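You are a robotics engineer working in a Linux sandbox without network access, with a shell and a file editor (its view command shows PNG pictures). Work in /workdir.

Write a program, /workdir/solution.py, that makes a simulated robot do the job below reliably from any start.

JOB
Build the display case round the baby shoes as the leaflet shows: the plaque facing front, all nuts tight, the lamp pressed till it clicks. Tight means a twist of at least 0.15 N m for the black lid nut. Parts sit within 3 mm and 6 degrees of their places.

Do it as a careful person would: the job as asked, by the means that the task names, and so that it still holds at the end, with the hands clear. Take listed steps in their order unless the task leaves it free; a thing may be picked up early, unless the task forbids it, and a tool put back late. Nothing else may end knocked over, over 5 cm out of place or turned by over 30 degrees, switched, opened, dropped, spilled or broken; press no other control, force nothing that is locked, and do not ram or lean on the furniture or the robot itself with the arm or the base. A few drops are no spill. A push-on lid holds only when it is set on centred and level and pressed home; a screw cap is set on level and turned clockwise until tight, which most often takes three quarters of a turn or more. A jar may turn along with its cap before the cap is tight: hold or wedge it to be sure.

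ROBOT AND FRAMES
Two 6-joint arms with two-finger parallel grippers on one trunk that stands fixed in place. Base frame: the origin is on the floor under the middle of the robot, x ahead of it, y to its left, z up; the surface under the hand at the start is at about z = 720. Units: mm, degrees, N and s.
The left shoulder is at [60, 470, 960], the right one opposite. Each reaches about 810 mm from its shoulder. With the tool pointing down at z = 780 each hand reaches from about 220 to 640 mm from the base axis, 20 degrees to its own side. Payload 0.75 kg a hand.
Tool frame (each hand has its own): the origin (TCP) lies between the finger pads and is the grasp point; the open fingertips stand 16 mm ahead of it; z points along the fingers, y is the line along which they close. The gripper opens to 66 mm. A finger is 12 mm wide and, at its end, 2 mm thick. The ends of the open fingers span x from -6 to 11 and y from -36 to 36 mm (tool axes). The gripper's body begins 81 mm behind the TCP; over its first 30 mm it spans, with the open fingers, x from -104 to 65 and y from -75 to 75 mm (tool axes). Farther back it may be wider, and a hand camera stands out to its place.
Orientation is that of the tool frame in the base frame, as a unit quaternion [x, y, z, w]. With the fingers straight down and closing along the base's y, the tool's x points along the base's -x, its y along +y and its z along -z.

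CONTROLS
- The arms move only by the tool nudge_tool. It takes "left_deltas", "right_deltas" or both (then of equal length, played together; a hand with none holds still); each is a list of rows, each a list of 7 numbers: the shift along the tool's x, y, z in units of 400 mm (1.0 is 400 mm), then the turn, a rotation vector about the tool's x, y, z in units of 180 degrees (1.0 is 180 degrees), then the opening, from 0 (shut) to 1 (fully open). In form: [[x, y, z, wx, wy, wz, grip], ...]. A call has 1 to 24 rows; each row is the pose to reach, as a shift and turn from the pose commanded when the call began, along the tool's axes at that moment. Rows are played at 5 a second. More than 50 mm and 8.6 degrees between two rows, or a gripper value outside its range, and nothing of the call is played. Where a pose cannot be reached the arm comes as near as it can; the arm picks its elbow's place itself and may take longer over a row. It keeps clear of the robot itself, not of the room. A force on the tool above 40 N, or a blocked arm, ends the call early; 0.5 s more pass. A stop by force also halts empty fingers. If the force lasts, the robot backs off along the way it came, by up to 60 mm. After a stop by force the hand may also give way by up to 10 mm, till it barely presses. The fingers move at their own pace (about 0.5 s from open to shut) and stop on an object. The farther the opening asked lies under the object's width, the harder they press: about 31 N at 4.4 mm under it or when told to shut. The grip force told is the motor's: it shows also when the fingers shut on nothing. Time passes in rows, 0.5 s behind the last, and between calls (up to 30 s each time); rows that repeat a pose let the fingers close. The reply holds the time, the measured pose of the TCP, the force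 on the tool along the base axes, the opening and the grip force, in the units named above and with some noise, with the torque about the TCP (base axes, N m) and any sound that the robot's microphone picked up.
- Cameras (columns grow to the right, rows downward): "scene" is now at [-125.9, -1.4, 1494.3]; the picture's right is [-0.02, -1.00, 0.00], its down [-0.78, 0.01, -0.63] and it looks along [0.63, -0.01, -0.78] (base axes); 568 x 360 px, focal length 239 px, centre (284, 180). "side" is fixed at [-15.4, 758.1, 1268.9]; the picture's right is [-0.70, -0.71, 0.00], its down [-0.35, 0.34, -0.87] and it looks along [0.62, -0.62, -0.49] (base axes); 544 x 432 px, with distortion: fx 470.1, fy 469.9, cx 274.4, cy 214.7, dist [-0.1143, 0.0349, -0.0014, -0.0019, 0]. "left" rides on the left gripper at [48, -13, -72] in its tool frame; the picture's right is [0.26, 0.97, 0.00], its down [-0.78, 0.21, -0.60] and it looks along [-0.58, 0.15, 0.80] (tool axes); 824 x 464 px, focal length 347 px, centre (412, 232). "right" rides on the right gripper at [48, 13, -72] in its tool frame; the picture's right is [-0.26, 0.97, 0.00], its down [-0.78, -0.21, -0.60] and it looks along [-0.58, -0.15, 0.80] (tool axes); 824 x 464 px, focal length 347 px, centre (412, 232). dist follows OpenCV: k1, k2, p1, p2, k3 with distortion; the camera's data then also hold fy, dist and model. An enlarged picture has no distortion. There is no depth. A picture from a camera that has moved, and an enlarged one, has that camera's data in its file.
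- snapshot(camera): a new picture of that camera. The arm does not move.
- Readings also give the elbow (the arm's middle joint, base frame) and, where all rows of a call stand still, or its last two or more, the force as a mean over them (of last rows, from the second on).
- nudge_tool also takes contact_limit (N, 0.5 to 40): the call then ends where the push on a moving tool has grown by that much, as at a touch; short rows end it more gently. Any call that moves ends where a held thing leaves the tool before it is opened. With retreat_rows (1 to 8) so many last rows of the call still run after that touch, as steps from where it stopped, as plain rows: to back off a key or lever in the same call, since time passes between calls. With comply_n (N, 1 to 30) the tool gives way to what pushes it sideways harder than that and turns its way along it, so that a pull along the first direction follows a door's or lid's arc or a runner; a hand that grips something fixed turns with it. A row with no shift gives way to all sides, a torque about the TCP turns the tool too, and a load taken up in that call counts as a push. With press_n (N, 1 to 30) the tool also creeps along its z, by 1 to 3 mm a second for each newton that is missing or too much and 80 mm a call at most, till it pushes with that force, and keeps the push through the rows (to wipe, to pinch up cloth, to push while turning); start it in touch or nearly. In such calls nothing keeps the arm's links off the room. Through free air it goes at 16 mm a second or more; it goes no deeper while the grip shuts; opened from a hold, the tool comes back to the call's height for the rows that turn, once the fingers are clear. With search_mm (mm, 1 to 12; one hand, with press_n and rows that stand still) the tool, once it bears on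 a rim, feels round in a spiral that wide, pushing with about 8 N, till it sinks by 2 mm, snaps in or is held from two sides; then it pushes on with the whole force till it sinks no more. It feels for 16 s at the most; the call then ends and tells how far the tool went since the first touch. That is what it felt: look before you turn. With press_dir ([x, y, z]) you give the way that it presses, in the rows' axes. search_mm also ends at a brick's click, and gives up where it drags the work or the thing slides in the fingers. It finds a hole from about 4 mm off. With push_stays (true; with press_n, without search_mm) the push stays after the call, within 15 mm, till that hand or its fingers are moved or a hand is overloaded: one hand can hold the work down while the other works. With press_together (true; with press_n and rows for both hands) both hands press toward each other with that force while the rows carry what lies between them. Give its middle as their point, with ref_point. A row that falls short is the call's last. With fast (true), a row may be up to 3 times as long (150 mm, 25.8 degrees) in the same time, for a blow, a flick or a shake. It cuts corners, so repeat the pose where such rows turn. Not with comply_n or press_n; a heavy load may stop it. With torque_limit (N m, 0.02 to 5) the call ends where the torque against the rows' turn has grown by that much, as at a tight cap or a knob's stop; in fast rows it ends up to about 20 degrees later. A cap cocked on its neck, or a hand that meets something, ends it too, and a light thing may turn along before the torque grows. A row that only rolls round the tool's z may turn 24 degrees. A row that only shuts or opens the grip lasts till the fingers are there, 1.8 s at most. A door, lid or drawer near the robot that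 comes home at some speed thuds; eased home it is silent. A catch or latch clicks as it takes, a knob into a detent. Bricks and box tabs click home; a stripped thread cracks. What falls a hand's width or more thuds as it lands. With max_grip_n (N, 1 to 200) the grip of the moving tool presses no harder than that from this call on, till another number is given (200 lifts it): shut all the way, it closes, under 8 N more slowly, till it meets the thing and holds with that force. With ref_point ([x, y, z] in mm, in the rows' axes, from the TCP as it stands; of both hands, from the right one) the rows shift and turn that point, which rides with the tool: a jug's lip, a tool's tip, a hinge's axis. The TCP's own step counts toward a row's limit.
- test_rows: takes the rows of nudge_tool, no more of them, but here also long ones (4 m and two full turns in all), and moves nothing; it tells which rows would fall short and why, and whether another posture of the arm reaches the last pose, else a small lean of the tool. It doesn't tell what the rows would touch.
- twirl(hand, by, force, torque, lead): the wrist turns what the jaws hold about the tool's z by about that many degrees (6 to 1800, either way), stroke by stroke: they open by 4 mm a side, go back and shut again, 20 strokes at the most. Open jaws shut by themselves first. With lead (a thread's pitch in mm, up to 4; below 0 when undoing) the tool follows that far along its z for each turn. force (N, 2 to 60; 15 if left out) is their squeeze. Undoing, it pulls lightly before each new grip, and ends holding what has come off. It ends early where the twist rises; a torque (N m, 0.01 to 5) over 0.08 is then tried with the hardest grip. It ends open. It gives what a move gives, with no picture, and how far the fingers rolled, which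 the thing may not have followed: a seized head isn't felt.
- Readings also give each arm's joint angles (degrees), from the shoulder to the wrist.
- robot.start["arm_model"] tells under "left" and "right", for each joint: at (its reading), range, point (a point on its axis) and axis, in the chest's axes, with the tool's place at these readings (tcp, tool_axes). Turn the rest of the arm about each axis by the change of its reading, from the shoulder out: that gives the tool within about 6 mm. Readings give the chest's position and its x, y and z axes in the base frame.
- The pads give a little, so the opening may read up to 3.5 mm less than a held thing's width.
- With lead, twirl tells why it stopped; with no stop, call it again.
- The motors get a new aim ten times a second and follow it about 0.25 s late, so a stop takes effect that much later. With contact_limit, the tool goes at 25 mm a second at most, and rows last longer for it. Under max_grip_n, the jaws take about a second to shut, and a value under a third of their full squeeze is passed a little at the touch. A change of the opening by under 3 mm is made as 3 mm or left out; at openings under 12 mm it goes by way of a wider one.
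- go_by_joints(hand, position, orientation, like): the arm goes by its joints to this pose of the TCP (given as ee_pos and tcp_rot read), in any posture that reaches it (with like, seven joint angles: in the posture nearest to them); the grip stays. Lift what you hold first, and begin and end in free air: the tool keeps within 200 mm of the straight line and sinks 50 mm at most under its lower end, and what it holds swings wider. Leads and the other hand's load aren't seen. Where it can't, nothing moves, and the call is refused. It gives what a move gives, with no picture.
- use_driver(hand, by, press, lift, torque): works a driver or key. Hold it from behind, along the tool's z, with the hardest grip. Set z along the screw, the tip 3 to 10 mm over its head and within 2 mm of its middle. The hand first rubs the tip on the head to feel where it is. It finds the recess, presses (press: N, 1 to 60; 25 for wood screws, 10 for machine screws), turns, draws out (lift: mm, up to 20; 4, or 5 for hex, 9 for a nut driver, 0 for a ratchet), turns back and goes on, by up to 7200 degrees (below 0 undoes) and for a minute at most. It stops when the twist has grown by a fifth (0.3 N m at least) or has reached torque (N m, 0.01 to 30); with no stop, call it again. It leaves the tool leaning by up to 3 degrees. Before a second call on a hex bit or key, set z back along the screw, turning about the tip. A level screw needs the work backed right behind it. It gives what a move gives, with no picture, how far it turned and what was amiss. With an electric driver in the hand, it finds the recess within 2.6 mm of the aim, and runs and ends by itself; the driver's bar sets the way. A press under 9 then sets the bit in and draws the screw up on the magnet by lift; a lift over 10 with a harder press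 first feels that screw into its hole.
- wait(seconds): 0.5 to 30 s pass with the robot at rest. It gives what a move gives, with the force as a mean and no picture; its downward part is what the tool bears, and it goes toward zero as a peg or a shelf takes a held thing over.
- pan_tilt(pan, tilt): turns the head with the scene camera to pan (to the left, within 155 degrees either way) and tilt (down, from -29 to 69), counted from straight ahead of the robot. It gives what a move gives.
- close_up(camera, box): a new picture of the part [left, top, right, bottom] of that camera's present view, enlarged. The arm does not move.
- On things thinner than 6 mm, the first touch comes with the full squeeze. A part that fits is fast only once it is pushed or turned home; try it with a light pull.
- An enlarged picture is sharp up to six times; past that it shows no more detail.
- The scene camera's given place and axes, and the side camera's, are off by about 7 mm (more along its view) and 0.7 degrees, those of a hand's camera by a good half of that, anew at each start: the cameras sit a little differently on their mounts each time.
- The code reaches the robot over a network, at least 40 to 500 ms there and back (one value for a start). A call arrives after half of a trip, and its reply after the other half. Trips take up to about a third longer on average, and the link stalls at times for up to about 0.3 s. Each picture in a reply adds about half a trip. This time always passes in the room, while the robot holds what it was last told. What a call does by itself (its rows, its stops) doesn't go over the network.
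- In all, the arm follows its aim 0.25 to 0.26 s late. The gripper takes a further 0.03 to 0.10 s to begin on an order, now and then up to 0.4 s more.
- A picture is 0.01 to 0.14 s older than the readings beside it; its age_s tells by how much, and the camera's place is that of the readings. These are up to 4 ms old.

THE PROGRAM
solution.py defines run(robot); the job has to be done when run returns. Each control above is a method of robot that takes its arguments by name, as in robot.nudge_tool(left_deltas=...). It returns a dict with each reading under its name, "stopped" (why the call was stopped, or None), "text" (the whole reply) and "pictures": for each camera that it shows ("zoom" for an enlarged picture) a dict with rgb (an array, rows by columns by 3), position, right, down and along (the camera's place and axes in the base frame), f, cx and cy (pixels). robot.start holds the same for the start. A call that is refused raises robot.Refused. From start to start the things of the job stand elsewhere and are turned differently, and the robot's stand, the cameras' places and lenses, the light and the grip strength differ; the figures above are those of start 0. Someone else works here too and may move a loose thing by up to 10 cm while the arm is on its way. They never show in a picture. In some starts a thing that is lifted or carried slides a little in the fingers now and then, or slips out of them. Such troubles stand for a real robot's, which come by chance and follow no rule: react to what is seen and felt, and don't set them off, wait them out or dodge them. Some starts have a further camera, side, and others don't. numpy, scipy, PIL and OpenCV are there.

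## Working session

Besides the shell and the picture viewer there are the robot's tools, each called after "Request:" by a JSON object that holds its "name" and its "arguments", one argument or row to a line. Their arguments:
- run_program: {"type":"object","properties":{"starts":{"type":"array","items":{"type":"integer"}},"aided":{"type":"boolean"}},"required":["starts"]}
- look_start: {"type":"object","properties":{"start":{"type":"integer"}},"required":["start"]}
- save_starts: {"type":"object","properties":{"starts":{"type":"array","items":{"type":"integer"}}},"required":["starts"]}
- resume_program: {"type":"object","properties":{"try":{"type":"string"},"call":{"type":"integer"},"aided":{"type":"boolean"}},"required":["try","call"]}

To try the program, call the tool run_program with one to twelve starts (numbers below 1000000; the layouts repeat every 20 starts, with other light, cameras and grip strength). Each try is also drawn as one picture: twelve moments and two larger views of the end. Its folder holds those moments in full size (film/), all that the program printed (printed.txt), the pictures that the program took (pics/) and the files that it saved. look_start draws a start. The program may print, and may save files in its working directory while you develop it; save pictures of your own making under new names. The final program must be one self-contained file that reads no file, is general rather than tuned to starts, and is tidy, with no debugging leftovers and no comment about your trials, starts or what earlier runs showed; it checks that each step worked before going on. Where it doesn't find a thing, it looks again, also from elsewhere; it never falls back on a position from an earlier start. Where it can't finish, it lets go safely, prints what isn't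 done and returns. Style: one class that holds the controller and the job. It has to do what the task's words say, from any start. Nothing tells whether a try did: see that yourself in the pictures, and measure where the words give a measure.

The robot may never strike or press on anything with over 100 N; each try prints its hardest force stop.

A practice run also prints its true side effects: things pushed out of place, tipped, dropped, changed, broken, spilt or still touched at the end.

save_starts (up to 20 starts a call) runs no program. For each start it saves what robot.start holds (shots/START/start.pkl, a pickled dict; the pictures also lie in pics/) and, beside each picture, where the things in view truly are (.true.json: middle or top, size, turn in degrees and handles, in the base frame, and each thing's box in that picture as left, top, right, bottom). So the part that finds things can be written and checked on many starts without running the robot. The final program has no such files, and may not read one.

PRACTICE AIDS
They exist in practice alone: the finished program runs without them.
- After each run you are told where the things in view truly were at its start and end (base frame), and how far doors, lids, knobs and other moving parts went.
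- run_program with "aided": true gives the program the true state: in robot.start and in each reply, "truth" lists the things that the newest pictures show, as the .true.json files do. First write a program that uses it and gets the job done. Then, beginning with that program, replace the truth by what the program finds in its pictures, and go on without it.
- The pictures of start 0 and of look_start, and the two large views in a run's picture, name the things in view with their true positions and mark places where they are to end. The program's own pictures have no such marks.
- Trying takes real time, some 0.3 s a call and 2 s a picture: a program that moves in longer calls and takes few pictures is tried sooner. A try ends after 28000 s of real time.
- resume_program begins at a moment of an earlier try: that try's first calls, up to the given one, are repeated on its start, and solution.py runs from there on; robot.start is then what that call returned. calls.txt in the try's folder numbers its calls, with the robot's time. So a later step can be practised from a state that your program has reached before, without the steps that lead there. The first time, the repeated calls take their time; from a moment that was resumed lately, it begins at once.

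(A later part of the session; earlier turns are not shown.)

```bash
cd /workdir && cat src/a_geom.py src/c_arm.py src/d_views.py
```

```text
"""Builds the display case round the baby shoes.

Every part, arm joint and camera is a node of one tree of frames. A Kalman filter corrects these frames
whenever a thing's edge model is fitted to a picture, and the last millimetres are found by touch.
"""
import functools
import itertools
from types import SimpleNamespace as Record

import cv2
import numpy as np
from scipy.spatial import ConvexHull
from scipy.spatial.transform import Rotation

X, Y, Z = np.eye(3)
DEG = np.pi / 180


# ---------------------------------------------------------------- frames

def frame(position=(0, 0, 0), turn=None):
    """A 4x4 pose from a position and a rotation matrix or rotation vector."""
    pose = np.eye(4)
    pose[:3, 3] = position
    if turn is not None:
        turn = np.asarray(turn, float)
        pose[:3, :3] = turn if turn.ndim == 2 else cv2.Rodrigues(turn)[0]
    return pose


def shift(x=0.0, y=0.0, z=0.0):
    return frame((x, y, z))


def spin(axis, degrees):
    return frame(turn=np.asarray(axis) * degrees * DEG)


def inverse(pose):
    back = pose[:3, :3].T
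    return frame(-back @ pose[:3, 3], back)


def apply(pose, points):
    return np.asarray(points, float) @ pose[:3, :3].T + pose[:3, 3]


def nudged(pose, step):
    """The pose shifted by step[:3] (mm) and turned by step[3:] (degrees) in its own axes."""
    return pose @ frame(step[:3], np.asarray(step[3:]) * DEG)


def step_between(a, b):
    """The step with which nudged() leads from pose a to pose b."""
    change = inverse(a) @ b
    return np.r_[change[:3, 3], Rotation.from_matrix(change[:3, :3]).as_rotvec() / DEG]


def carried_over(pose):
    """The matrix that turns a small step of this pose into the same motion of the frame it is given in."""
    (x, y, z), turn = pose[:3, 3] * DEG, pose[:3, :3]
    rates = np.zeros((6, 6))
    rates[:3, :3] = rates[3:, 3:] = turn
    rates[:3, 3:] = np.array([[0, -z, y], [z, 0, -x], [-y, x, 0]]) @ turn
    return rates


def unit(vector):
    vector = np.asarray(vector, float)
    return vector / np.maximum(np.linalg.norm(vector, axis=-1, keepdims=True), 1e-9)


def angle_between(a, b):
    return np.arccos(np.clip(unit(a) @ unit(b), -1, 1)) / DEG


def yaw_of(pose):
    return np.arctan2(pose[1, 0] - pose[0, 1], pose[0, 0] + pose[1, 1]) / DEG


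def node(parent, pose, **more):
    """A frame in the tree: pose is given in the parent's frame, and a joint may turn the frame on from there."""
    return Record(parent=parent, pose=pose, turn=np.eye(4), slot=None, **more)


def where(item):
    return np.eye(4) if item is None else where(item.parent) @ item.pose @ item.turn


def chain(item):
    """The nodes from the root to this one, each with its pose before its joint."""
    if item is None:
        return []
    above = chain(item.parent)
    return above + [(item, above[-1][1] @ item.parent.turn @ item.pose if above else item.pose)]


# ---------------------------------------------------------------- solids

NOTHING = np.zeros((0, 8, 3))


def wedge(foot, head):
    """The eight corners of a solid between two level rectangles, each given as (x, x, y, y, z)."""
    return np.array([[[x, y, level[4]] for level in (foot, head) for y in level[2:4] for x in level[:2]]], float)


def block(size, x=0.0, y=0.0, low=0.0):
    """A box that stands on the height low."""
    plan = (x - size[0] / 2, x + size[0] / 2, y - size[1] / 2, y + size[1] / 2)
    return wedge(plan + (low,), plan + (low + size[2],))


def face_normals(solids):
    faces = np.array([[0, 2, 6, 4], [0, 1, 5, 4], [0, 1, 3, 2], [1, 3, 7, 5], [2, 3, 7, 6], [4, 5, 7, 6]])
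    corners = solids[:, faces]
    return unit(np.cross(corners[:, :, 2] - corners[:, :, 0], corners[:, :, 3] - corners[:, :, 1]))


def clearance(some, others, most=15.0):
    """The least gap between two sets of solids (below 0 where they overlap), or most if it is wider."""
    apart = np.maximum(some.min(1)[:, None] - others.max(1), others.min(1) - some.max(1)[:, None]).max(2)
    first, second = np.nonzero(apart < most)
    if len(first) == 0:
        return most
    a, b = face_normals(some)[first], face_normals(others)[second]
    skew = unit(np.cross(a[:, :, None], b[:, None, :3]).reshape(len(a), -1, 3))
    axes = np.concatenate([a, b, skew], 1).transpose(0, 2, 1)
    along_a, along_b = some[first] @ axes, others[second] @ axes
    gaps = np.maximum(along_a.min(1) - along_b.max(1), along_b.min(1) - along_a.max(1))
    return min(most, np.where(np.linalg.norm(axes, axis=1) > 0.5, gaps, -np.inf).max(1).min())


def hidden(points, solids):
    """Which points the solids hide from an eye at the origin."""
    if len(solids) == 0 or len(points) == 0:
        return np.zeros(len(points), bool)
    normals = face_normals(solids)
    extents = solids @ normals.transpose(0, 2, 1)
    along = (points - 0.8 * unit(points)) @ normals.reshape(-1, 3).T
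    along = np.where(np.abs(along) < 1e-9, 1e-9, along).reshape(len(points), -1, 6)
    first, second = extents.min(1) / along, extents.max(1) / along
    enter, leave = np.minimum(first, second).max(2), np.maximum(first, second).min(2)
    return np.any((enter < leave) & (enter < 1) & (enter > 0), 1)


# ---------------------------------------------------------------- arm and gripper

UPPER_ARM, FOREARM, WRIST_TO_TCP, REACH = np.array([60.0, 0.0, 300.0]), 300.0, 199.7, 594.0
LINKS = [shift(), shift(), frame(UPPER_ARM), shift(z=200), shift(z=FOREARM - 200), shift(z=70), shift(z=WRIST_TO_TCP - 70)]
JOINT_AXES = [Z, Y, Y, Z, Y, Z]
JOINT_RANGES = np.array([[-170, 170], [-100, 67], [25, 165], [-165, 165], [12, 121], [-168, 168]])
# How far each joint's seat, and last the tool's, may lie from its drawing (mm and degrees).
SEAT_ERRORS = np.array([[12, 12, 6, 0.4, 0.4, 2.5], [1, 1, 1, 0.2, 1.2, 0.2], [0.6, 0.6, 1, 0.2, 1.2, 0.2],
                        [0.7, 0.7, 0.7, 0.2, 0.3, 3.0], [0.7, 0.7, 0.7, 0.2, 2.5, 0.2], [0.7, 0.7, 0.5, 0.2, 0.2, 3.5],
                        [0.6, 0.6, 0.6, 0.3, 0.3, 0.3]])
# What is left of the tool's error beyond these, and changes from one posture to the next.
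POSTURE_ERROR = np.array([0.7, 0.7, 0.7, 0.2, 0.2, 0.2])
# How far friction lets each joint trail its aim (degrees).
FRICTION_BAND = np.array([0.24, 0.65, 0.42, 0.13, 0.08, 0.24])
# How firmly each joint's motor holds its aim (N m a degree).
STIFFNESS = np.array([1.2, 4.1, 3.9, 1.0, 2.4, 0.25])
DOWN, OPEN, STROKE_ROWS = spin(Y, 180), 66.0, 20
PAD = np.array([3.5, 0.0, 11.0])
HAND_BODY = np.vstack([wedge((-33, 33, -76, 76, -112), (-33, 33, -76, 76, -80)),
                       wedge((-106, 0, -26, 26, -172), (-106, 0, -26, 26, -100)),
                       wedge((-35, 35, -32, 32, -235), (-35, 35, -32, 32, -112))])


def forward(shoulder, joints):
    """The tool's pose, as the arm reads it, at these joint angles (degrees)."""
    pose = frame(shoulder)
    for link, axis, angle in zip(LINKS, JOINT_AXES, joints):
        pose = pose @ link @ spin(axis, angle)
    return pose @ LINKS[6]


def wrist_of(pose):
    return pose[..., :3, 3] - pose[..., :3, 2] * WRIST_TO_TCP


def backward(shoulder, pose):
    """The joint angles, elbow up, for one tool pose or many; beyond reach the arm is stretched towards it."""
    x, y, z = (wrist_of(pose) - shoulder).T
    upper, crank = np.linalg.norm(UPPER_ARM), np.arctan2(UPPER_ARM[0], UPPER_ARM[2])
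    bend = np.arccos(np.clip((x * x + y * y + z * z - upper ** 2 - FOREARM ** 2) / (2 * upper * FOREARM), -1, 1))
    heading = np.arctan2(y, x)
    lean = np.arctan2(np.hypot(x, y), z) - np.arctan2(FOREARM * np.sin(bend), upper + FOREARM * np.cos(bend))
    forearm = Rotation.from_euler('ZY', np.array([heading, lean + bend]).T).as_matrix()
    rest = np.swapaxes(forearm, -1, -2) @ pose[..., :3, :3]
    return np.array([heading, lean - crank, bend + crank, np.arctan2(rest[..., 1, 2], rest[..., 0, 2]),
                     np.arccos(np.clip(rest[..., 2, 2], -1, 1)), np.arctan2(rest[..., 2, 1], -rest[..., 2, 0])]).T / DEG


def sag(joints):
    """How far the arm's weight bends each joint (degrees)."""
    upper, fore, twist, wrist = np.array([joints[1] + 11.3, joints[1] + joints[2], joints[3], joints[4]]) * DEG
    hand = np.sin(fore) * np.cos(wrist) + np.cos(fore) * np.sin(wrist) * np.cos(twist)
    beyond_elbow = np.sin(fore) + 0.3 * hand
    return np.array([0, 0.65 * (np.sin(upper) + beyond_elbow), 0.63 * beyond_elbow, 0, 0.23 * hand, 0])


def hand_solids(gap, side):
    """The gripper at this opening, in the tool's frame; side is where its camera sits along y."""
    inner, middle = gap / 2, 13 * side
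    finger = np.vstack([wedge((-21.5, 21.5, inner + 3, inner + 25, -40), (-2.5, 10, inner, inner + 2, 16.3)),
                        wedge((-24, 24, inner + 4, inner + 25, -80), (-29, 29, inner + 3, inner + 25.5, -40))])
    camera = wedge((33, 69, middle - 13, middle + 13, -98), (43, 69, middle - 13, middle + 13, -67))
    return np.vstack([finger, finger * [1, -1, 1], camera, HAND_BODY])


def finger_edges(gap):
    """The fingers' outline as the hand's camera sees it."""
    rows = []
    for side in (1, -1):
        corners = np.array([[7.5, 0.04, 16.1], [-1.04, -0.11, 16.1], [9.1, 0.32, 16.1], [20.43, 24.84, -40], [-20.88, 5.37, -40]])
        near, far, outer, outer_root, far_root = (corners + [0, gap / 2, 0]) * [1, side, 1]
        for start, end, first, last, facing in ((outer, outer_root, 0.03, 0.7, side), (far, far_root, 0.03, 0.9, -side),
                                                (near, far, 0.1, 0.9, -side)):
            rows.append(edges([start + (end - start) * first], [start + (end - start) * last], facing * Y, facing * Y, DARK, ALWAYS, DARK))
    return np.vstack(rows)


# ---------------------------------------------------------------- pictures

def as_view(picture):
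    left, _, right = np.linalg.svd(np.array([picture['right'], picture['down'], picture['along']], float).T)
    return Record(image=picture['rgb'], f=picture['f'], centre=np.array([picture['cx'], picture['cy']]) - 0.5,
                  pose=frame(picture['position'], left @ right))


def pixels_of(view, points):
    return project(view, apply(inverse(view.pose), points))


def mosaic(whole, tiles):
    """One finer picture, made from a camera's whole view and enlarged parts of it."""
    def lens(view):
        return np.array([[view.f, 0, view.centre[0]], [0, view.f, view.centre[1]], [0, 0, 1]]) @ view.pose[:3, :3].T

    zoom = tiles[0].f / whole.f
    fine = Record(f=tiles[0].f, centre=(whole.centre + 0.5) * zoom - 0.5, pose=whole.pose)
    size = tuple(int(side * zoom) for side in whole.image.shape[1::-1])
    coarse = cv2.warpPerspective(whole.image, lens(fine) @ np.linalg.inv(lens(whole)), size, flags=cv2.INTER_CUBIC)
    fine.image = coarse.copy()
    for tile in tiles:
        warp = lens(fine) @ np.linalg.inv(lens(tile))
        part = cv2.warpPerspective(tile.image, warp, size, flags=cv2.INTER_CUBIC, borderMode=cv2.BORDER_REPLICATE)
        inside = cv2.warpPerspective(np.ones(tile.image.shape[:2], np.uint8), warp, size, flags=cv2.INTER_NEAREST) > 0
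        fine.image[inside] = np.clip(part[inside] * (coarse[inside].mean(0) / part[inside].mean(0)), 0, 255)
    return fine


def edge_map(view, scale):
    """The view shrunk by this scale, with the direction of each pixel's colour slope in place of its colour."""
    small = cv2.resize(view.image, None, fx=scale, fy=scale, interpolation=cv2.INTER_AREA)
    small = cv2.GaussianBlur(np.log(small.astype(np.float32) + 20), (0, 0), 0.8)
    slopes = np.dstack([cv2.Sobel(small, cv2.CV_32F, *order, scale=1 / 8) for order in ((1, 0), (0, 1))])
    slopes /= np.sqrt(np.sum(slopes ** 2, 2, keepdims=True) + 0.04 ** 2)
    return Record(image=slopes, f=view.f * scale, centre=(view.centre + 0.5) * scale - 0.5, pose=view.pose)


def likely_poses(view, model, grain, area, height, yaws, count, taken=NOTHING):
    """Upright poses at which the model's edges meet the picture's, best first.

    They lie within area (least and greatest x and y), but not where the solids taken stand.
    """
    low, high = np.array(area, float)
    distance = np.linalg.norm(np.r_[(low + high) / 2, height] - view.pose[:3, 3])
    slopes = edge_map(view, min(1.0, distance / view.f / grain * 1.5))
    to_camera, limit = inverse(view.pose), np.array(slopes.image.shape[1::-1]) - 1
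    cells = np.ceil((high - low) / (distance / 3)).astype(int)
    size = (high - low) / cells
    offsets = np.array(np.meshgrid(*[np.arange(-side / 2, side / 2, grain) for side in size], [0.0])).reshape(3, -1).T
    moves = (offsets @ to_camera[:3, :3].T).astype(np.float32)
    extent = np.ptp(model[:, :3], axis=0).max() * slopes.f / distance
    random, found = np.random.default_rng(0), []
    for cell in np.ndindex(*cells):
        middle, free = low + size * (np.array(cell) + 0.5), np.ones(len(moves), bool)
        for corner, sides in zip(taken[:, 0, :2], taken[:, 1:3, :2] - taken[:, :1, :2]):
            shares = (middle + offsets[:, :2] - corner) @ np.linalg.pinv(sides)
            free &= np.any((shares < 0) | (shares > 1), 1)
        for yaw in yaws:
            pose = shift(*middle, height) @ spin(Z, yaw)
            samples = visible_samples(slopes, model, to_camera @ pose, NOTHING, max(extent / 20, 1.5), whole=True)
            tones = np.where(samples.tones.any(1, keepdims=True), unit(samples.tones), BRIGHT)
            wanted = (samples.normals[:, :, None] * tones[:, None]).reshape(-1, 6).astype(np.float32)
            points = apply(to_camera @ pose, samples.points).astype(np.float32)
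            chosen, order = np.flatnonzero(free), random.permutation(len(points))
            for some, keep in ((order[:14], len(moves) // 25 + 1), (order, 10 * count)):
                pixels = np.clip(np.rint(project(slopes, points[some] + moves[chosen, None])), 0, limit).astype(int)
                answer = np.einsum('ijk,jk->ij', slopes.image[pixels[..., 1], pixels[..., 0]], wanted[some])
                answer = np.where(samples.tones[some].any(1), answer, np.abs(answer) - 0.1)
                score = answer @ samples.weights[some] / max(samples.weights[some].sum(), 1e-6)
                best = np.argsort(-score)[:keep]
                chosen, score = chosen[best], score[best]
            found.append(np.c_[score, middle + offsets[chosen, :2], np.full(len(score), yaw)])
    found, poses = np.vstack(found), []
    while len(poses) < count and len(found):
        _, x, y, yaw = found[found[:, 0].argmax()]
        poses.append(shift(x, y, height) @ spin(Z, yaw))
        found = found[np.hypot(found[:, 1] - x, found[:, 2] - y) > 4 * grain]
    return poses
```

```bash
cd /workdir && cat src/e_parts.py src/b_edges.py
```

```text
# ---------------------------------------------------------------- the kit

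TABLE, MAT_HEIGHT, BASE_HEIGHT, MAT_SIZE = 720.0, 10.0, 22.0, np.array([291.0, 829.5])
RODS = [(70, -105), (70, 105), (-70, -105), (-70, 105)]
ROD_TOP, POST_TOP, LID_THICKNESS, RING_TOP = 92.0, 76.5, 5.0, 17.0
ROOF = POST_TOP + LID_THICKNESS
MIRROR = np.array([1, -1, 1])


def kind(name, model, solids, period, grain=2.5, stand=None, **more):
    """A kind of thing. Its frame lies in the middle of its foot, and it looks the same after a turn by period.

    It is searched for by its mark and known by its portrait, which includes the stand that it is delivered in;
    raised is its foot's height over the mat there, and faint the least contrast of its edges.
    holds are the points where the pads may take it, turns the directions of the hand round it, width what they then span.
    feet are the points that have to find an opening, within play.
    """
    portrait, solids = model if stand is None else np.vstack([model, stand]), np.vstack(solids)
    usual = dict(portrait=portrait, mark=portrait, stand_solids=NOTHING, raised=0.0, faint=4.0, good=0.45, clear=False, pane=False,
                 tumbles=False, turns=(0, 180), steepest=55, grasps=None, feet=[(0, 0, 0)], play=0.7)
    return Record(name=name, model=model, solids=solids, period=period, grain=grain, height=solids[..., 2].max(initial=0),
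                  **{**usual, **more})


def base_kind():
    """The base's frame lies in the middle of its top. Its hollows are kept by their middles, since parts come to cover them."""
    side = np.array([[0, -45.0], [17.1, -33.6], [24.1, -16.2], [27.05, 10.9], [20.1, 75.6], [15.6, 86.2], [0, 96.7]])
    sole = np.vstack([side, side[-2:0:-1] * [-1, 1]])
    hollows = {(x, 26): rim(sole + [x, 0], 0, DARK) for x in (32, -32)}
    hollows[28, -71], hollows[-36, -71] = rim(rectangle(25.6, 25.6, 28, -71), 0), rim(rectangle(5.2, 41.2, -36, -71), 0, BRIGHT)
    body = [prism(rectangle(170, 240), -BASE_HEIGHT, 0, REDDISH)[:8]]
    for x, y in RODS:
        hollows[x, y] = np.vstack([rim(rectangle(21.2, 21.2, x, y), 0), prism(circle(2.7, x, y), 5, 76)[48:]])
        body.append(prism(circle(3, x, y), 79, 90)[48:])
    solids = [block((170, 240, BASE_HEIGHT), low=-BASE_HEIGHT)] + [block((3.5, 3.5, ROD_TOP), x, y) for x, y in RODS]
    return kind('base', np.vstack(body + list(hollows.values())), solids, 360, 6.0, raised=BASE_HEIGHT, body=body, hollows=hollows)


def shoe_kind():
    skin = np.array([[-64, 0, 10], [-62, 11, 12], [-51, 18.5, 13], [-23, 19.3, 9], [25.7, 23.8, 11], [41, 22.1, 12],
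                     [53.5, 17.2, 13], [62.3, 8.8, 16], [65.1, 0, 16.5], [-63.1, 0, 45.5], [-59.7, 8.2, 45.2], [-50, 15, 39.4],
                     [-24.7, 15.8, 37.4], [-8.5, 14.3, 40.7], [39, 18.5, 23.6], [54.3, 10.8, 23.6]])
    collar = np.array([[-14.8, 0, 44.6], [-11.9, 10.1, 43.3], [-23.1, 12.8, 37.8], [-36.1, 13.2, 35.4], [-49.1, 11.2, 40.5],
                       [-56.9, 6, 44.4], [-59.5, 0, 45]])
    badge = np.array([[-15.5, 19.1, 12.9], [9, 21.6, 13.6], [14.3, 20.7, 25.6], [16.8, 15.1, 33.1], [-7, 14.7, 41.2],
                      [-14.1, 19.7, 20.5], [-15.5, 19.1, 12.9]])
    outward = unit([0, 1, 0.3])
    model = [rounded(np.vstack([skin, skin[skin[:, 1] > 0] * MIRROR]), BRIGHT),
             border(np.vstack([collar, (collar * MIRROR)[-2::-1]]), Z, DARK),
             border(badge[::-1], outward, DARK), border(badge * MIRROR, outward * MIRROR, DARK)]
    solids = [block((128, 45, 23)), wedge((-64, 40, -21, 21, 23), (-63, -5, -14, 14, 45))]
    return kind('shoe', np.vstack(model), solids, 360, 4.0, holds=[(x, 0, 14) for x in (0, -15, 15, -30, 30, -42, 42)], width=43.0, good=0.35,
                feet=[(60, 0, 0), (-60, 0, 0)], play=1.5)


def post_kind():
    quarter = np.array([(10, 2.75), (10, 10), (2.75, 10), (2.75, 5.8), (-2.75, 5.8)])
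    outline = np.vstack([quarter @ np.linalg.matrix_power([[0, 1], [-1, 0]], k) for k in range(4)])
    model = [prism(outline, 0, 81, weight=2.5)[:20], rim(circle(3.6, sides=12), 81, BRIGHT, 2.5), prism(rectangle(20, 20), 0, 81)[4:]]
    for out in (X, Y, -X, -Y):
        for across in (2.75, -2.75):
            ends = 10 * out + across * np.cross(Z, out) + np.outer([0, 81], Z)
            model.append(border(ends[::int(np.sign(across))], out, DARK))
    return kind('post', np.vstack(model), [block((20, 20, 81))], 90, 2.0, holds=[(0, 0, 55), (0, 0, 70)],
                turns=range(0, 360, 45), width=20.0)


def pane_kind(name, length, tone=None):
    """A clear pane is searched for by its rack, the other one by its tone."""
    blocks, outline = [(x, y) for y in (-6, 6) for x in (-45, 45)], rectangle(length, 4)
    if tone is None:
        rack = np.vstack([prism(rectangle(13, 8, x, y), 0, 17, YELLOWISH)[:4] for x, y in blocks])
        looks = dict(grain=3.0, stand=rack, mark=rack, faint=2.0, good=0.3, clear=True)
    else:
        looks = dict(grain=5.0, **dict.fromkeys(('mark', 'portrait'), prism(outline, 0, 75, tone, crease=ANY)))
    holds = [(x, 0, z) for z in (57, 66) for x in (0, -15, 15, -30, 30, -45, 45, -60, 60) if abs(x) < length / 2 - 15]
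    return kind(name, prism(outline, 0, 75, ANY, tone is None, crease=ANY), [block((length, 4, 75))], 180, pane=True,
                stand_solids=np.vstack([block((13, 8, 17), x, y) for x, y in blocks]), holds=holds, width=4.0, **looks)


def lid_kind():
    ring = [prism(circle(23.9, sides=32), LID_THICKNESS, RING_TOP, BRIGHT, weight=2.0)[:32],
            rim(circle(19.4, sides=32), RING_TOP, BRIGHT, 2.0)]
    plate = [prism(rectangle(170, 240), 0, LID_THICKNESS, ANY, True, crease=ANY)[:8]]
    holes = [patch(circle(4.2, x, y, 12), z, ANY) for x, y in RODS for z in (0, LID_THICKNESS)]
    return kind('lid', np.vstack(ring + plate + holes), [block((170, 240, LID_THICKNESS)), block((40, 40, RING_TOP))], 180, 2.0,
                faint=2.0, clear=True, good=0.3, raised=12.0, stand_solids=block((130, 150, 12), low=-12), mark=np.vstack(ring),
                holds=[(0, 0, 12.5)], turns=range(0, 360, 15), width=47.8, steepest=35, feet=[(x, y, 0) for x, y in RODS], play=1.1)


BASE, SHOE, POST, LID = base_kind(), shoe_kind(), post_kind(), lid_kind()
MAT = kind('mat', patch(rectangle(*MAT_SIZE), 0, -YELLOWISH), [block((*MAT_SIZE, MAT_HEIGHT), low=-MAT_HEIGHT)], 180, good=0.3)
SHORT_PANE, LONG_PANE, PANEL = pane_kind('short pane', 127), pane_kind('long pane', 197), pane_kind('green panel', 197, GREENISH)
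PLAQUE = kind('plaque', prism(rectangle(40, 4), 0, 32, YELLOWISH), [block((40, 4, 32))], 360, 2.0,
              stand=prism(rectangle(54, 24), 0, 8, YELLOWISH)[:8], stand_solids=block((54, 24, 8)),
              holds=[(x, 0, 21) for x in (0, -10, 10)], width=4.0)
CUBE = kind('cube', prism(rectangle(24, 24), 0, 24, REDDISH), [block((24, 24, 24))], 90, holds=[(0, 0, 17)],
            turns=range(0, 360, 90), width=24.0, tumbles=True)
NUT = kind('nut', np.vstack([prism(circle(10.6), 0, 11, DARK), rim(circle(3.2, sides=12), 11, BRIGHT)]), [block((19, 19, 11))], 0,
           holds=[(0, 0, 7.5)], turns=range(0, 360, 15), width=21.2, tumbles=True)
LAMP = kind('lamp', np.vstack([prism(circle(19.1), 0, 21, BRIGHT), patch(circle(6, sides=12), 23.3, DARK, 2.0)]),
            [block((34, 34, 23.3))], 0, 3.0, holds=[(0, 0, 17)], turns=range(0, 360, 15), width=38.2, tumbles=True)
KIT = [(SHOE, 2), (PANEL, 1), (LID, 1), (POST, 4), (LONG_PANE, 1), (SHORT_PANE, 2), (PLAQUE, 1), (LAMP, 1), (NUT, 4), (CUBE, 1)]
TABLE_TOP, TRUNK = block((2000, 3000, 30), 1190, low=TABLE - 30), block((356, 1200, 340), low=500)
LEAFLET = wedge((205, 400, -240, 400, -30), (330, 400, -240, 400, 240))


def place(sort, x, y, z, yaw, *mouths, rest=0.0):
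    """Where a part belongs in the base's frame; at the heights mouths over that seat it has to find an opening.

    It lies higher by rest until it is screwed or pressed home.
    """
    seats = np.array([shift(x, y, z) @ spin(Z, yaw + turn) for turn in range(0, 360, sort.period or 15)])
    return Record(kind=sort, seats=seats, mouths=mouths, depth=max(mouths, default=0), rest=rest, guides=[], thing=None, done=False)


def leaflet_steps():
    """The places to be filled, step by step; a place's guides are those whose parts form its opening."""
    posts = [place(POST, x, y, -4.5, 0, ROD_TOP + 4.5, 4.5) for x, y in RODS]
    panes = [place(sort, x, y, 0, yaw, POST_TOP) for sort, x, y, yaw in
             ((PANEL, 70, 0, 90), (SHORT_PANE, 0, 105, 0), (SHORT_PANE, 0, -105, 0), (LONG_PANE, -70, 0, 90))]
    for pane in panes:
        pane.guides = sorted(posts, key=lambda post: np.linalg.norm(post.seats[0, :2, 3] - pane.seats[0, :2, 3]))[:2]
    lid, nuts = place(LID, 0, 0, POST_TOP, 0, ROD_TOP - POST_TOP), [place(NUT, x, y, ROOF, 0, ROD_TOP - ROOF, rest=4) for x, y in RODS]
    lamp = place(LAMP, 0, 0, ROOF, 0, RING_TOP - LID_THICKNESS, rest=3)
    lamp.guides = [lid]
    return [[place(SHOE, x, 26, -4, -90, 4) for x in (32, -32)],
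            [place(PLAQUE, -36, -71, -8, -90, 8), place(CUBE, 28, -71, -8, 0, 8)],
            posts, panes, [lid], nuts, [lamp]]


def grasp_at(hold, turn, tilt):
    """The tool's pose with the pads on this point; a tilted hand holds a little higher, to keep its tips off the floor."""
    rise = 5.3 * np.cos(tilt * DEG) + 6.5 * np.sin(abs(tilt) * DEG) - 5.3
    return frame(np.asarray(hold) + rise * Z) @ spin(Z, turn) @ spin(Y, -tilt) @ DOWN @ frame(-PAD)


def grasps_of(sort):
    """The tool poses, in the thing's frame, at which the hand may take it, and what speaks against each."""
    if sort.grasps is None:
        choices = list(itertools.product(np.array(sort.holds, float), sort.turns, range(-sort.steepest, sort.steepest + 1, 5)))
        costs = [(tilt / 28) ** 2 + max(tilt, 0) / 40 + np.sum((hold - sort.holds[0]) ** 2) / 700
                 + 2.0 * (sort is POST and turn % 90 > 0 or sort.pane and hold[2] > 60) for hold, turn, tilt in choices]
        sort.grasps = np.array([grasp_at(*choice) for choice in choices]), np.array(costs)
    return sort.grasps


def least_gap(sort):
    """The least opening that the fingers read with such a thing between them."""
    return max(sort.width * 0.75 - 3.5, 0.8)


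# ---------------------------------------------------------------- edge models

# How a thing's colour differs from its surroundings; ANY where that is not known.
ANY, BRIGHT, DARK = np.zeros(3), np.ones(3) / 3 ** 0.5, -np.ones(3) / 3 ** 0.5
REDDISH, YELLOWISH, GREENISH = np.array([[1.2, -1.2, 0.0], [0.8, 0.4, -1.2], [-1.1, 0.2, -0.1]])
SHARP, SMOOTH, ALWAYS = range(3)


def edges(starts, ends, face_a, face_b, tone=ANY, kind=SHARP, crease=BRIGHT, weight=1.0):
    """Rows of: start, end, the two faces' normals, outline tone, tone of face a against b, kind, weight."""
    columns = [np.broadcast_to(np.asarray(c, float), (len(starts), 3))
               for c in (starts, ends, face_a, face_b, tone, crease)]
    return np.hstack(columns + [np.tile([kind, weight], (len(starts), 1))])


def rectangle(length, width, x=0.0, y=0.0):
    return np.array([[1, 1], [-1, 1], [-1, -1], [1, -1]]) * [length / 2, width / 2] + [x, y]


def circle(radius, x=0.0, y=0.0, sides=24):
    angles = np.arange(sides) * 2 * np.pi / sides
    return np.c_[np.cos(angles), np.sin(angles)] * radius + [x, y]


def loop(outline, z):
    """The corners of an anticlockwise outline, the corners after them, and the sides' outward normals."""
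    corners = np.c_[outline, np.full(len(outline), float(z))]
    following = np.roll(corners, -1, 0)
    return corners, following, unit(np.cross(following - corners, Z))


def prism(outline, low, high, tone=ANY, clear=False, weight=1.0, crease=BRIGHT):
    top, top_next, normals = loop(outline, high)
    foot, foot_next, _ = loop(outline, low)
    kind = ALWAYS if clear else SHARP
    upright = SMOOTH if len(outline) > 16 else kind
    return np.vstack([edges(top, top_next, Z, normals, tone, kind, crease, weight),
                      edges(foot, foot_next, -Z, normals, tone, kind, ANY, weight),
                      edges(foot, top, normals, np.roll(normals, 1, 0), tone, upright, ANY, weight)])


def rim(outline, z, tone=ANY, weight=1.0):
    """The upper edge of a hole or recess."""
    corners, following, normals = loop(outline, z)
    return edges(corners, following, Z, -normals, tone, weight=weight)


def border(points, facing, tone, weight=1.0):
    """A line on a surface that faces that way; what lies to the line's left has the tone."""
    points = np.asarray(points, float)
    outward = unit(np.cross(np.diff(points, axis=0), facing))
    return edges(points[:-1], points[1:], facing, unit(facing + 0.01 * outward), tone, SHARP, tone, weight)


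def patch(outline, z, tone, weight=1.0):
    """The border of a level patch of colour."""
    corners = loop(outline, z)[0]
    return border(np.vstack([corners, corners[:1]]), Z, tone, weight)


def rounded(points, tone):
    """The outline of a smooth body that is stretched over the points."""
    hull = ConvexHull(points)
    pairs = [(face, other, [k for k in corners if k in hull.simplices[other]])
             for face, corners in enumerate(hull.simplices) for other in hull.neighbors[face] if face < other]
    faces, others, ends = (np.array(column) for column in zip(*pairs))
    return edges(points[ends[:, 0]], points[ends[:, 1]], hull.equations[faces, :3], hull.equations[others, :3], tone, SMOOTH)


def project(view, points):
    """Pixels of points given in the camera's frame."""
    return points[..., :2] / np.maximum(points[..., 2:], 1.0) * view.f + view.centre


def visible_samples(view, model, pose, solids, spacing, whole=False):
    """Points along the model's visible edges; its pose and the solids are given in the camera's frame.

    With whole, those outside the picture are kept too.
    """
    eye = inverse(pose)[:3, 3]
    middle = (model[:, :3] + model[:, 3:6]) / 2
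    front_a = np.sum(unit(eye - middle) * model[:, 6:9], 1) > 0
    front_b = np.sum(unit(eye - middle) * model[:, 9:12], 1) > 0
    kind = model[:, 18]
    shown = (kind == ALWAYS) | (front_a != front_b) | (front_a & (kind == SHARP))
    model, crease = model[shown], (front_a & front_b)[shown]
    ends = apply(pose, model[:, :6].reshape(-1, 2, 3))
    length = np.linalg.norm(np.diff(project(view, ends), axis=1)[:, 0], axis=1)
    length = np.where(ends[..., 2].min(1) < 10, 800, np.minimum(length, 3000))
    counts = np.maximum(np.round(length / spacing), length > spacing / 4).astype(int)
    index = np.repeat(np.arange(len(model)), counts)
    along = (np.arange(len(index)) - np.repeat(np.cumsum(counts) - counts, counts) + 0.5) / counts[index]
    rows, crease = model[index], crease[index, None]
    direction = unit(rows[:, 3:6] - rows[:, :3])
    points = rows[:, :3] + (rows[:, 3:6] - rows[:, :3]) * along[:, None]
    seen = apply(pose, points)
    pixels = project(view, seen)
    tangents = unit(project(view, apply(pose, points + 0.1 * direction)) - pixels)
    normals = tangents[:, ::-1] * [-1, 1]
    within_a = np.cross(direction, rows[:, 6:9])
    within_a *= -np.sign(np.sum(within_a * rows[:, 9:12], 1, keepdims=True))
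    inward = np.where(crease & within_a.any(1, keepdims=True), within_a, -unit(rows[:, 6:9] + rows[:, 9:12]))
    normals *= np.sign(np.sum((project(view, apply(pose, points + 0.1 * inward)) - pixels) * normals, 1, keepdims=True))
    height, width = view.image.shape[:2]
    keep = (seen[:, 2] > 10) & (whole | np.all((pixels > 3) & (pixels < [width - 4, height - 4]), 1))
    keep[keep] = ~hidden(seen[keep], solids)
    share = np.minimum(length[index] / counts[index] / spacing, 1.0)
    return Record(points=points[keep], pixels=pixels[keep], normals=normals[keep], row=np.flatnonzero(shown)[index][keep],
                  tones=np.where(crease, rows[:, 15:18], rows[:, 12:15])[keep], weights=(rows[:, 19] * share)[keep],
                  span=np.minimum(length[index] / counts[index], spacing)[keep])


def edge_candidates(view, samples, reach, faint, keep=4):
    """For each sample the offsets along its normal of the nearby picture edges, and their worth (0 to 1)."""
    stride = 1.0 if reach > 12 else 0.5
    offsets = np.arange(-reach - 2, reach + 2.01, stride)
    tangents = samples.normals[:, ::-1] * [-1, 1] * samples.span[:, None]
    profile = 0.0
    for along in (-0.4, -0.2, 0.0, 0.2, 0.4):
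        grid = (samples.pixels + along * tangents)[:, None] + samples.normals[:, None] * offsets[None, :, None]
        profile = profile + cv2.remap(view.image, grid.astype(np.float32), None, cv2.INTER_LINEAR,
                                      borderMode=cv2.BORDER_REPLICATE).astype(np.float32) / 5
    profile = cv2.GaussianBlur(profile, (0, 1), max(0.7, reach / 25) / stride)
    slope = np.gradient(profile, stride, axis=1)
    signed = np.einsum('ijk,ik->ij', slope, samples.tones)
    strength = np.where(samples.tones.any(1)[:, None], signed, np.linalg.norm(slope, axis=2))
    before, here, after = strength[:, :-2], strength[:, 1:-1], strength[:, 2:]
    peaks = np.where((here > before) & (here >= after), np.maximum(here, 0), 0)
    best = np.argsort(-peaks, 1)[:, :keep]
    before, here, after, peaks = (np.take_along_axis(a, best, 1) for a in (before, here, after, peaks))
    refined = np.clip(0.5 * (before - after) / np.minimum(before - 2 * here + after, -1e-6), -0.5, 0.5)
    worth = peaks ** 2 / (peaks ** 2 + faint ** 2)
    return offsets[1:-1][best] + refined * stride, worth * np.sqrt(peaks / np.maximum(peaks[:, :1], 1e-6))


def fit_edges(view, model, start, doubt, solids, faint, tries=1500):
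    """Lays an edge model onto a picture. start is its expected pose in the camera's frame, doubt that pose's covariance.

    Returns the step from start, its covariance, and how much of the model's visible edges lies on edges of the picture.
    """
    root, random = np.linalg.cholesky(doubt), np.random.default_rng(0)
    x, spread = np.zeros(6), np.eye(6)
    fit = Record(step=np.zeros(6), doubt=doubt, pose=start, match=0.0, support=0.0, shown=0.0)
    size = np.ptp(model[:, :3], axis=0).max() * view.f / max(np.linalg.norm(start[:3, 3]), 100)
    for _ in range(6):
        samples = visible_samples(view, model, fit.pose, solids, np.clip(size / 14, 4, 12))
        if len(samples.points) < 4:
            break
        seen, weights = apply(fit.pose, samples.points), samples.weights
        across = np.c_[samples.normals, -np.sum(samples.normals * seen[:, :2], 1) / seen[:, 2]] * view.f / seen[:, 2:]
        across = across @ fit.pose[:3, :3]
        slopes = np.c_[across @ fit.pose[:3, :3].T @ start[:3, :3], np.cross(samples.points, across) * DEG] @ root
        sigma = np.sqrt(np.percentile(np.sum(slopes @ spread * slopes, 1), 75))
        reach = float(np.clip(np.ceil(2.5 * sigma), 4, 90))
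        offsets, worth = edge_candidates(view, samples, reach, faint, 4 if reach < 20 else 8)

        def agreement(steps, width, some=slice(None)):
            gaps = ((steps @ slopes[some].T)[..., None] - offsets[some]).astype(np.float32)
            return worth[some] * np.exp(gaps ** 2 * np.float32(-0.5 / width ** 2))

        def merit(steps, width, some=slice(None)):
            near = agreement(steps, width, some).max(-1)
            return near @ weights[some] * (weights.sum() / weights[some].sum()) - 0.5 * np.sum((x + steps) ** 2, -1)

        def settle(step, width, last):
            while True:
                for _ in range(3):
                    near = agreement(step, width)
                    near = near / (near.sum(1, keepdims=True) + 0.15) * weights[:, None] / width ** 2
                    information = slopes.T * near.sum(1) @ slopes + np.eye(6)
                    step = np.linalg.solve(information, slopes.T @ np.sum(near * offsets, 1) - x)
                if width <= last:
                    return step, information
                width = max(last, width * 0.6)

        last, seeds = max(0.7, reach / 20), np.zeros((1, 6))
        if reach > 5:
            draws = random.multivariate_normal(np.zeros(6), spread, tries)
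            some = random.permutation(len(slopes))[:100]
            seeds = np.vstack([seeds, draws[np.argsort(-merit(draws, reach / 7, some))[:6]]])
        step, information = max((settle(seed, max(reach / 6, 1.2), last) for seed in seeds), key=lambda s: merit(s[0], last * 1.3))
        x, left = x + step, np.linalg.inv(information)
        support = agreement(step, 1.0).max(1) @ weights
        fit = Record(step=root @ x, doubt=root @ left @ root.T, pose=nudged(start, root @ x), surprise=x @ x,
                     match=support / weights.sum(), support=support, shown=weights.sum())
        if reach <= 5 and np.percentile(np.abs(slopes @ step), 90) < 1.0:
            break
        spread = spread / 12 + left if reach > 14 else left
    return fit
```

```bash
cd /workdir && cat src/f_filter.py
```

```text
# ---------------------------------------------------------------- the robot at work

class DisplayCase:
    """The controller and the job."""

    def __init__(self, robot):
        self.robot = robot
        self.nodes, self.doubt = [], np.zeros((0, 0))
        self.things, self.lost, self.stands, self.mirages = [], [], [], []
        self.base = self.mat = self.head = self.area = None
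        self.clicks = 0
        self.arms = [self.new_arm('left', 1), self.new_arm('right', -1)]
        self.steps = leaflet_steps()

    def new_arm(self, name, side):
        arm = Record(name=name, side=side, shoulder=np.array([60.0, 470.0 * side, 960.0]), seats=[], joints=None, held=None,
                     command=None, in_step=False, opening=OPEN, trim=np.zeros((2, 6)), parked=False, watched=[], shunned=[])
        for link, errors in zip([frame(arm.shoulder)] + LINKS[1:], SEAT_ERRORS):
            arm.seats.append(self.admit(node(arm.seats[-1] if arm.seats else None, link), errors))
        arm.tool = self.admit(node(arm.seats[-1], shift()), POSTURE_ERROR)
        arm.grip = self.admit(node(arm.tool, frame(PAD)), np.zeros(6))
        self.take_readings(arm, self.robot.start)
        view = as_view(self.robot.start['pictures'][name])
        mount = inverse(forward(arm.shoulder, arm.joints)) @ view.pose
        arm.camera = self.admit(node(arm.tool, mount, name=name, lens=view), [3, 3, 4, 0.4, 0.4, 0.4])
        return arm

    # ------------------------------------------------------------ the filter

    def admit(self, item, errors):
        """Takes a node into the filter, or starts it anew, with these standard errors."""
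        if item.slot is None:
            item.slot = slice(len(self.doubt), len(self.doubt) + 6)
            self.nodes.append(item)
            self.doubt = np.pad(self.doubt, (0, 6))
        self.doubt[item.slot] = self.doubt[:, item.slot] = 0
        self.loosen(item, errors)
        return item

    def loosen(self, item, errors):
        self.doubt[item.slot, item.slot] += np.diag(np.square(errors))

    def slopes(self, camera, thing):
        """How the thing's pose, as the camera sees it, follows the errors of all nodes."""
        slopes, to_thing = np.zeros((6, len(self.doubt))), inverse(where(thing))
        for sign, end in ((1, thing), (-1, camera)):
            for item, pose in chain(end):
                if item.slot is not None:
                    slopes[:, item.slot] += sign * carried_over(to_thing @ pose)
        return slopes

    def sight(self, view, thing, model=None):
        """Fits a thing to a picture, starting from what the filter expects."""
        sort, to_camera = thing.kind, inverse(where(view.camera))
        model = sort.model if model is None else model
        start, slopes = to_camera @ where(thing), self.slopes(view.camera, thing)
        roughness, ray = 0.35 / np.ptp(model[:, :3], axis=0).max(), inverse(start)[:3, 3]
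        prior = slopes @ self.doubt @ slopes.T + np.diag([0.15] * 3 + [roughness / DEG] * 3) ** 2
        prior[:3, :3] += np.outer(ray, ray) * roughness ** 2
        if sort.pane and thing.parent is not None and abs(unit(ray)[1]) < 0.3:
            prior += np.diag([2.0, 0, 2.0, 0, 2.0, 0]) ** 2
        solids = np.vstack([self.obstacles(thing, opaque=True)]
                           + [self.arm_solids(arm, arm.camera is not view.camera) for arm in self.arms if thing.parent is not arm.tool])
        fit = fit_edges(view, model, start, prior, apply(to_camera, solids), sort.faint)
        fit.slopes, fit.prior, fit.good = slopes, prior, fit.match > sort.good and fit.support > 8
        return fit

    def gain(self, fit):
        return self.doubt @ fit.slopes.T @ np.linalg.inv(fit.prior)

    def believe(self, fit):
        gain = self.gain(fit)
        change = gain @ fit.step
        self.doubt += np.diag((0.03 * change) ** 2) - gain @ (fit.prior - fit.doubt) @ gain.T
        self.doubt = (self.doubt + self.doubt.T) / 2
        for item in self.nodes:
            item.pose = nudged(item.pose, change[item.slot])

    def observe(self, view, thing, loose=None, errors=None, model=None):
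        """Corrects the filter by a thing in a picture; tells whether it was there.

        The node loose may have shifted by about errors, which is believed only where it fits the picture clearly better.
        """
        fit = self.sight(view, thing, model)
        if loose is not None and fit.match < 0.8:
            before = self.doubt.copy()
            self.loosen(loose, errors)
            other = self.sight(view, thing, model)
            if other.good and other.match > fit.match + 0.12 and other.support > fit.support + 2:
                fit = other
            else:
                self.doubt = before
        if fit.good:
            self.believe(fit)
        return fit.good

    # ------------------------------------------------------------ what stands in the room

    def obstacles(self, without=None, opaque=False):
        """The solids of all things but one; with opaque only those that can hide something."""
        solids = [NOTHING]
        for thing in self.things:
            if thing is not without and not (opaque and (thing.kind.clear or thing is self.mat)):
                solids.append(apply(where(thing), thing.kind.solids))
        if not opaque:
            solids += self.stands + [TABLE_TOP, TRUNK, apply(where(self.base), LEAFLET)]
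        return np.vstack(solids)

    def arm_solids(self, arm, whole):
        solids = apply(where(arm.tool), hand_solids(arm.gap, -arm.side))
        forearm = apply(where(arm.seats[2]), block((70, 70, FOREARM + 60), low=-30))
        return np.vstack([solids, forearm]) if whole else solids[:4]

    def snapshot(self, camera, box=None):
        reply = self.robot.snapshot(camera=camera.name) if box is None else self.robot.close_up(camera=camera.name, box=box)
        view = as_view(reply['pictures'][camera.name if box is None else 'zoom'])
        view.camera = camera
        return view

    def close_up(self, camera, *things):
        """A camera's enlarged picture of these things."""
        corners = np.vstack([apply(where(thing), thing.kind.solids) for thing in things]).reshape(-1, 3)
        pixels = project(camera.lens, apply(inverse(where(camera)), corners))
        size = np.array(camera.lens.image.shape[1::-1], float)
        tile = size * np.clip(np.max((np.ptp(pixels, axis=0) + 8) / size), 1 / 6, 1)
        corner = np.clip((pixels.min(0) + pixels.max(0) - tile) / 2, 0, size - tile)
        return self.snapshot(camera, np.r_[corner, corner + tile].tolist())

    def turn_head(self, pan):
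        self.robot.pan_tilt(pan=pan, tilt=52)
        head = node(None, shift(), name='scene')
        head.lens = self.snapshot(head)
        head.pose = head.lens.pose
        self.head = self.admit(head, [7, 7, 10, 0.7, 0.7, 0.7])

    def overview(self):
        """A fine picture of the whole table from the head, with the arms out of the way."""
        for arm in self.arms:
            self.park(arm)
        whole = self.snapshot(self.head)
        size = np.array(whole.image.shape[1::-1], float)
        tile = size * whole.f / 1000
        corners = np.clip(pixels_of(whole, [[215, 640, TABLE], [215, -640, TABLE], [720, 0, TABLE + 90]]), 1, size - 1)
        low, high = corners.min(0), corners.max(0)
        starts = [np.linspace(low[k], high[k] - tile[k], int(np.ceil((high[k] - low[k]) / tile[k]))) for k in (0, 1)]
        view = mosaic(whole, [self.snapshot(self.head, np.r_[corner, corner + tile].tolist()) for corner in itertools.product(*starts)])
        view.camera = self.head
        return view

    def placed(self, sort=None):
        return [spot for step in self.steps for spot in step if spot.thing is not None and (sort is None or spot.kind is sort)]

    def see_case(self, view):
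        """Corrects the filter by the base and its posts; the head, which sees all of it, tells whether it has been pushed."""
        filled = {tuple(spot.seats[0, :2, 3]) for spot in self.placed()}
        model = np.vstack(BASE.body + [rows for middle, rows in BASE.hollows.items() if middle not in filled])
        if view.camera is self.head:
            return self.observe(view, self.base, self.base, [4, 4, 0, 0, 0, 2], model)
        return any([self.observe(view, self.base, model=model)] + [self.observe(view, spot.thing) for spot in self.placed(POST)])

    def check(self, view, things):
        """Corrects the filter by a picture; tells for each thing whether it was there."""
        self.see_case(view)
        holders = {id(arm.held): arm for arm in self.arms}
        return np.array([self.observe(view, thing, holders[id(thing)].grip, [3, 0.3, 3, 1, 6, 1]) if id(thing) in holders
                         else self.observe(view, thing, thing if thing.parent is None else None, [4, 4, 1, 2, 2, 6])
                         for thing in things], bool)

    def look(self, arm, *things):
        return self.check(self.snapshot(arm.camera), things)

    def study(self, arm, *things):
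        """Looks at things on or over the base with the watching hand, the head and the working hand."""
        seen = [self.check(self.close_up(other.camera, *other.watched), things) for other in self.arms if other.watched]
        return np.any(seen + [self.check(self.close_up(self.head, self.base, *things), things), self.look(arm, *things)], 0)

    # ------------------------------------------------------------ finding things

    def standing(self):
        solids = [apply(where(thing), thing.kind.solids) for thing in self.things if thing is not self.mat]
        return np.vstack(solids + [apply(where(self.base), LEAFLET)])

    def has_room(self, thing):
        """Whether a thing could stand there beside those that are known."""
        return clearance(apply(where(thing), thing.kind.solids), self.standing()) > -1

    def stances(self, sort, pose, eye):
        """How a thing may truly stand that looks from the eye as if it stood upright on the mat at this pose."""
        half = sort.height / 2
        middle, mat = pose[:3, 3] + half * Z, where(self.mat)

        def at_height(height, turn):
            return frame(eye + (middle - eye) * (height - eye[2]) / (middle[2] - eye[2]), turn[:3, :3]) @ shift(z=-half)

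        spot = apply(inverse(mat), middle)[:2]
        margins = MAT_SIZE / 2 - np.abs(spot)
        levels = [level for level, possible in ((MAT_HEIGHT, margins.min() > -8), (0, margins.min() < -4)) if possible]
        poses = [at_height(TABLE + level + sort.raised + half, pose @ spin(Z, turn))
                 for level in levels for turn in (range(0, 180, 12) if sort is LID else [0])]
        stances = [(pose, [5, 5, 0.4, 0.3, 0.3, 4]) for pose in poses]
        if sort.tumbles and -sort.width - 6 < margins.min() < 10:
            rim_axis = np.cross(Z, mat[:3, margins.argmin()]) * np.sign(spot[margins.argmin()])
            for lean, upright in itertools.product((20, 38), (pose, mat)):
                height = TABLE + sort.width / 2 * np.sin(lean * DEG) + half * np.cos(lean * DEG)
                stances.append((at_height(height, spin(rim_axis, lean) @ upright), [4, 4, 2, 7, 7, 7]))
        return stances

    def candidates(self, view, sort, area, count):
        """Lists of poses, each with its errors, at which things of a kind may stand; the likelier lists come first."""
        period = {'lid': 0, 'plaque': 180}.get(sort.name, sort.period)
        stride = min(15.0, 2.4 * sort.grain / np.ptp(sort.mark[:, :2], axis=0).max() / DEG)
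        base = where(self.base)
        square, every = (np.arange(0, max(period, 1), step) + yaw_of(base) for step in (90, stride))
        for yaws in [every] if len(every) < 8 else [square, every]:
            poses = likely_poses(view, sort.mark, sort.grain, area, TABLE + MAT_HEIGHT + sort.raised, yaws, count, self.standing())
            yield [stance for pose in poses for stance in self.stances(sort, pose, view.pose[:3, 3])]
        top = np.array([np.maximum(area[0], base[:2, 3] - [80, 115]), np.minimum(area[1], base[:2, 3] + [80, 115])])
        if sort.tumbles and np.all(top[1] - top[0] > 20):
            poses = likely_poses(view, sort.mark, sort.grain, top, base[2, 3] + ROOF * len(self.placed(LID)), every, count)
            yield [(pose, [5, 5, 1, 0.3, 0.3, 4]) for pose in poses]

    def find(self, view, sort, area):
        """Looks in a picture for the lost things of a kind."""
        missing = [thing for thing in self.lost if thing.kind is sort]
        mirages = [point for name, point in self.mirages if name == sort.name and view.camera is self.head]
        view.pose = where(view.camera)

        def fitted(pose, errors):
            missing[0].pose = pose
            if self.has_room(missing[0]) and all(np.linalg.norm(pose[:3, 3] - point) > 6 for point in mirages):
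                fit = self.sight(view, self.admit(missing[0], errors), sort.portrait)
                return fit if fit.match > 0.58 and fit.support > 12 else None
            return None

        for stances in self.candidates(view, sort, area, 2 * len(missing) + (4 if sort.width > 30 else 10)):
            fits = [(fit.match, nudged(pose, self.gain(fit)[missing[0].slot] @ fit.step), errors)
                    for pose, errors in stances if (fit := fitted(pose, errors))]
            for _, pose, errors in sorted(fits, key=lambda entry: -entry[0]):
                facing_away = sort is PLAQUE and (inverse(pose) @ where(self.head))[1, 3] > 0
                if fit := fitted(pose @ spin(Z, 180 * facing_away), errors):
                    self.believe(fit)
                    thing = missing.pop(0)
                    self.lost = [other for other in self.lost if other is not thing]
                    self.things.append(thing)
                    self.stands.append(apply(where(thing), sort.stand_solids))
                    self.note('found', sort.name, self.on_base(thing)[:3, 3], view.camera.name, fit.match, fit.support)
                    if not missing:
                        return

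    def find_lost(self, view, area):
        for sort, _ in KIT:
            if any(thing.kind is sort for thing in self.lost):
                self.find(view, sort, area)

    def lose(self, thing):
        """Strikes a thing from the known ones, so that it is searched for."""
        thing.parent, thing.pose = None, where(thing)
        thing.last, thing.sought = thing.pose[:2, 3], False
        self.things = [other for other in self.things if other is not thing]
        self.lost.append(thing)

    def search(self):
        """Looks for the lost things with the head, and then with the hands, outwards from where they were last."""
        view = self.overview()
        self.see_case(view)
        self.find_lost(view, self.area)
        low, high = self.area
        points = [np.array([x, y]) for x in np.linspace(low[0] + 70, high[0] - 70, 3) for y in np.linspace(low[1] + 70, high[1] - 70, 7)]
        while self.lost and points:
            points.sort(key=lambda point: min(np.linalg.norm(point - thing.last) for thing in self.lost))
            point = points.pop(0)
            sights = np.c_[point + rectangle(120, 120), np.full(4, TABLE + 20)]
            stand = self.vantage(self.arms, sights, [Z])
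            if stand is not None:
                self.make_way(stand.arm)
                stand.arm.opening = OPEN
                self.travel(stand.arm, stand.pose)
                view = self.snapshot(stand.arm.camera)
                self.see_case(view)
                self.find_lost(view, [np.maximum(point - 100, low), np.minimum(point + 100, high)])
        for thing in self.lost:
            thing.sought = True

    def find_base(self, view):
        self.base, fits = node(None, shift(), kind=BASE), []
        view.pose = where(view.camera)
        for pose in likely_poses(view, BASE.model, BASE.grain, [(250, -350), (700, 350)], TABLE + MAT_HEIGHT + BASE_HEIGHT,
                                 np.arange(0, 360, 6), 3):
            self.base.pose = pose
            fits.append((self.sight(view, self.admit(self.base, [8, 8, 0.1, 0.03, 0.03, 4])), pose))
        fit, self.base.pose = max(fits, key=lambda entry: entry[0].match)
        if fit.good:
            self.believe(fit)
            self.things.append(self.base)
        else:
            self.base = None
        return fit.good

    def survey(self):
        """Finds the base, the mat and the parts that the head can see."""
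        for pan in (0, 10, -10):
            self.turn_head(pan)
            view = self.overview()
            if self.find_base(view):
                break
        else:
            raise RuntimeError('the base is not in sight')
        self.mat = self.admit(node(None, where(self.base) @ shift(33.5, 0, -BASE_HEIGHT), kind=MAT), [6, 6, 0.1, 0.03, 0.03, 1])
        self.observe(view, self.mat)
        self.things.append(self.mat)
        corners = apply(where(self.mat), MAT.solids[0])[:, :2]
        self.area = np.array([np.maximum(corners.min(0) - [45, 110], [195, -680]), corners.max(0) + [40, 110]])
        for sort, count in KIT:
            for _ in range(count):
                self.lose(node(None, shift(self.area[0, 0]), kind=sort))
        self.find_lost(view, self.area)
```

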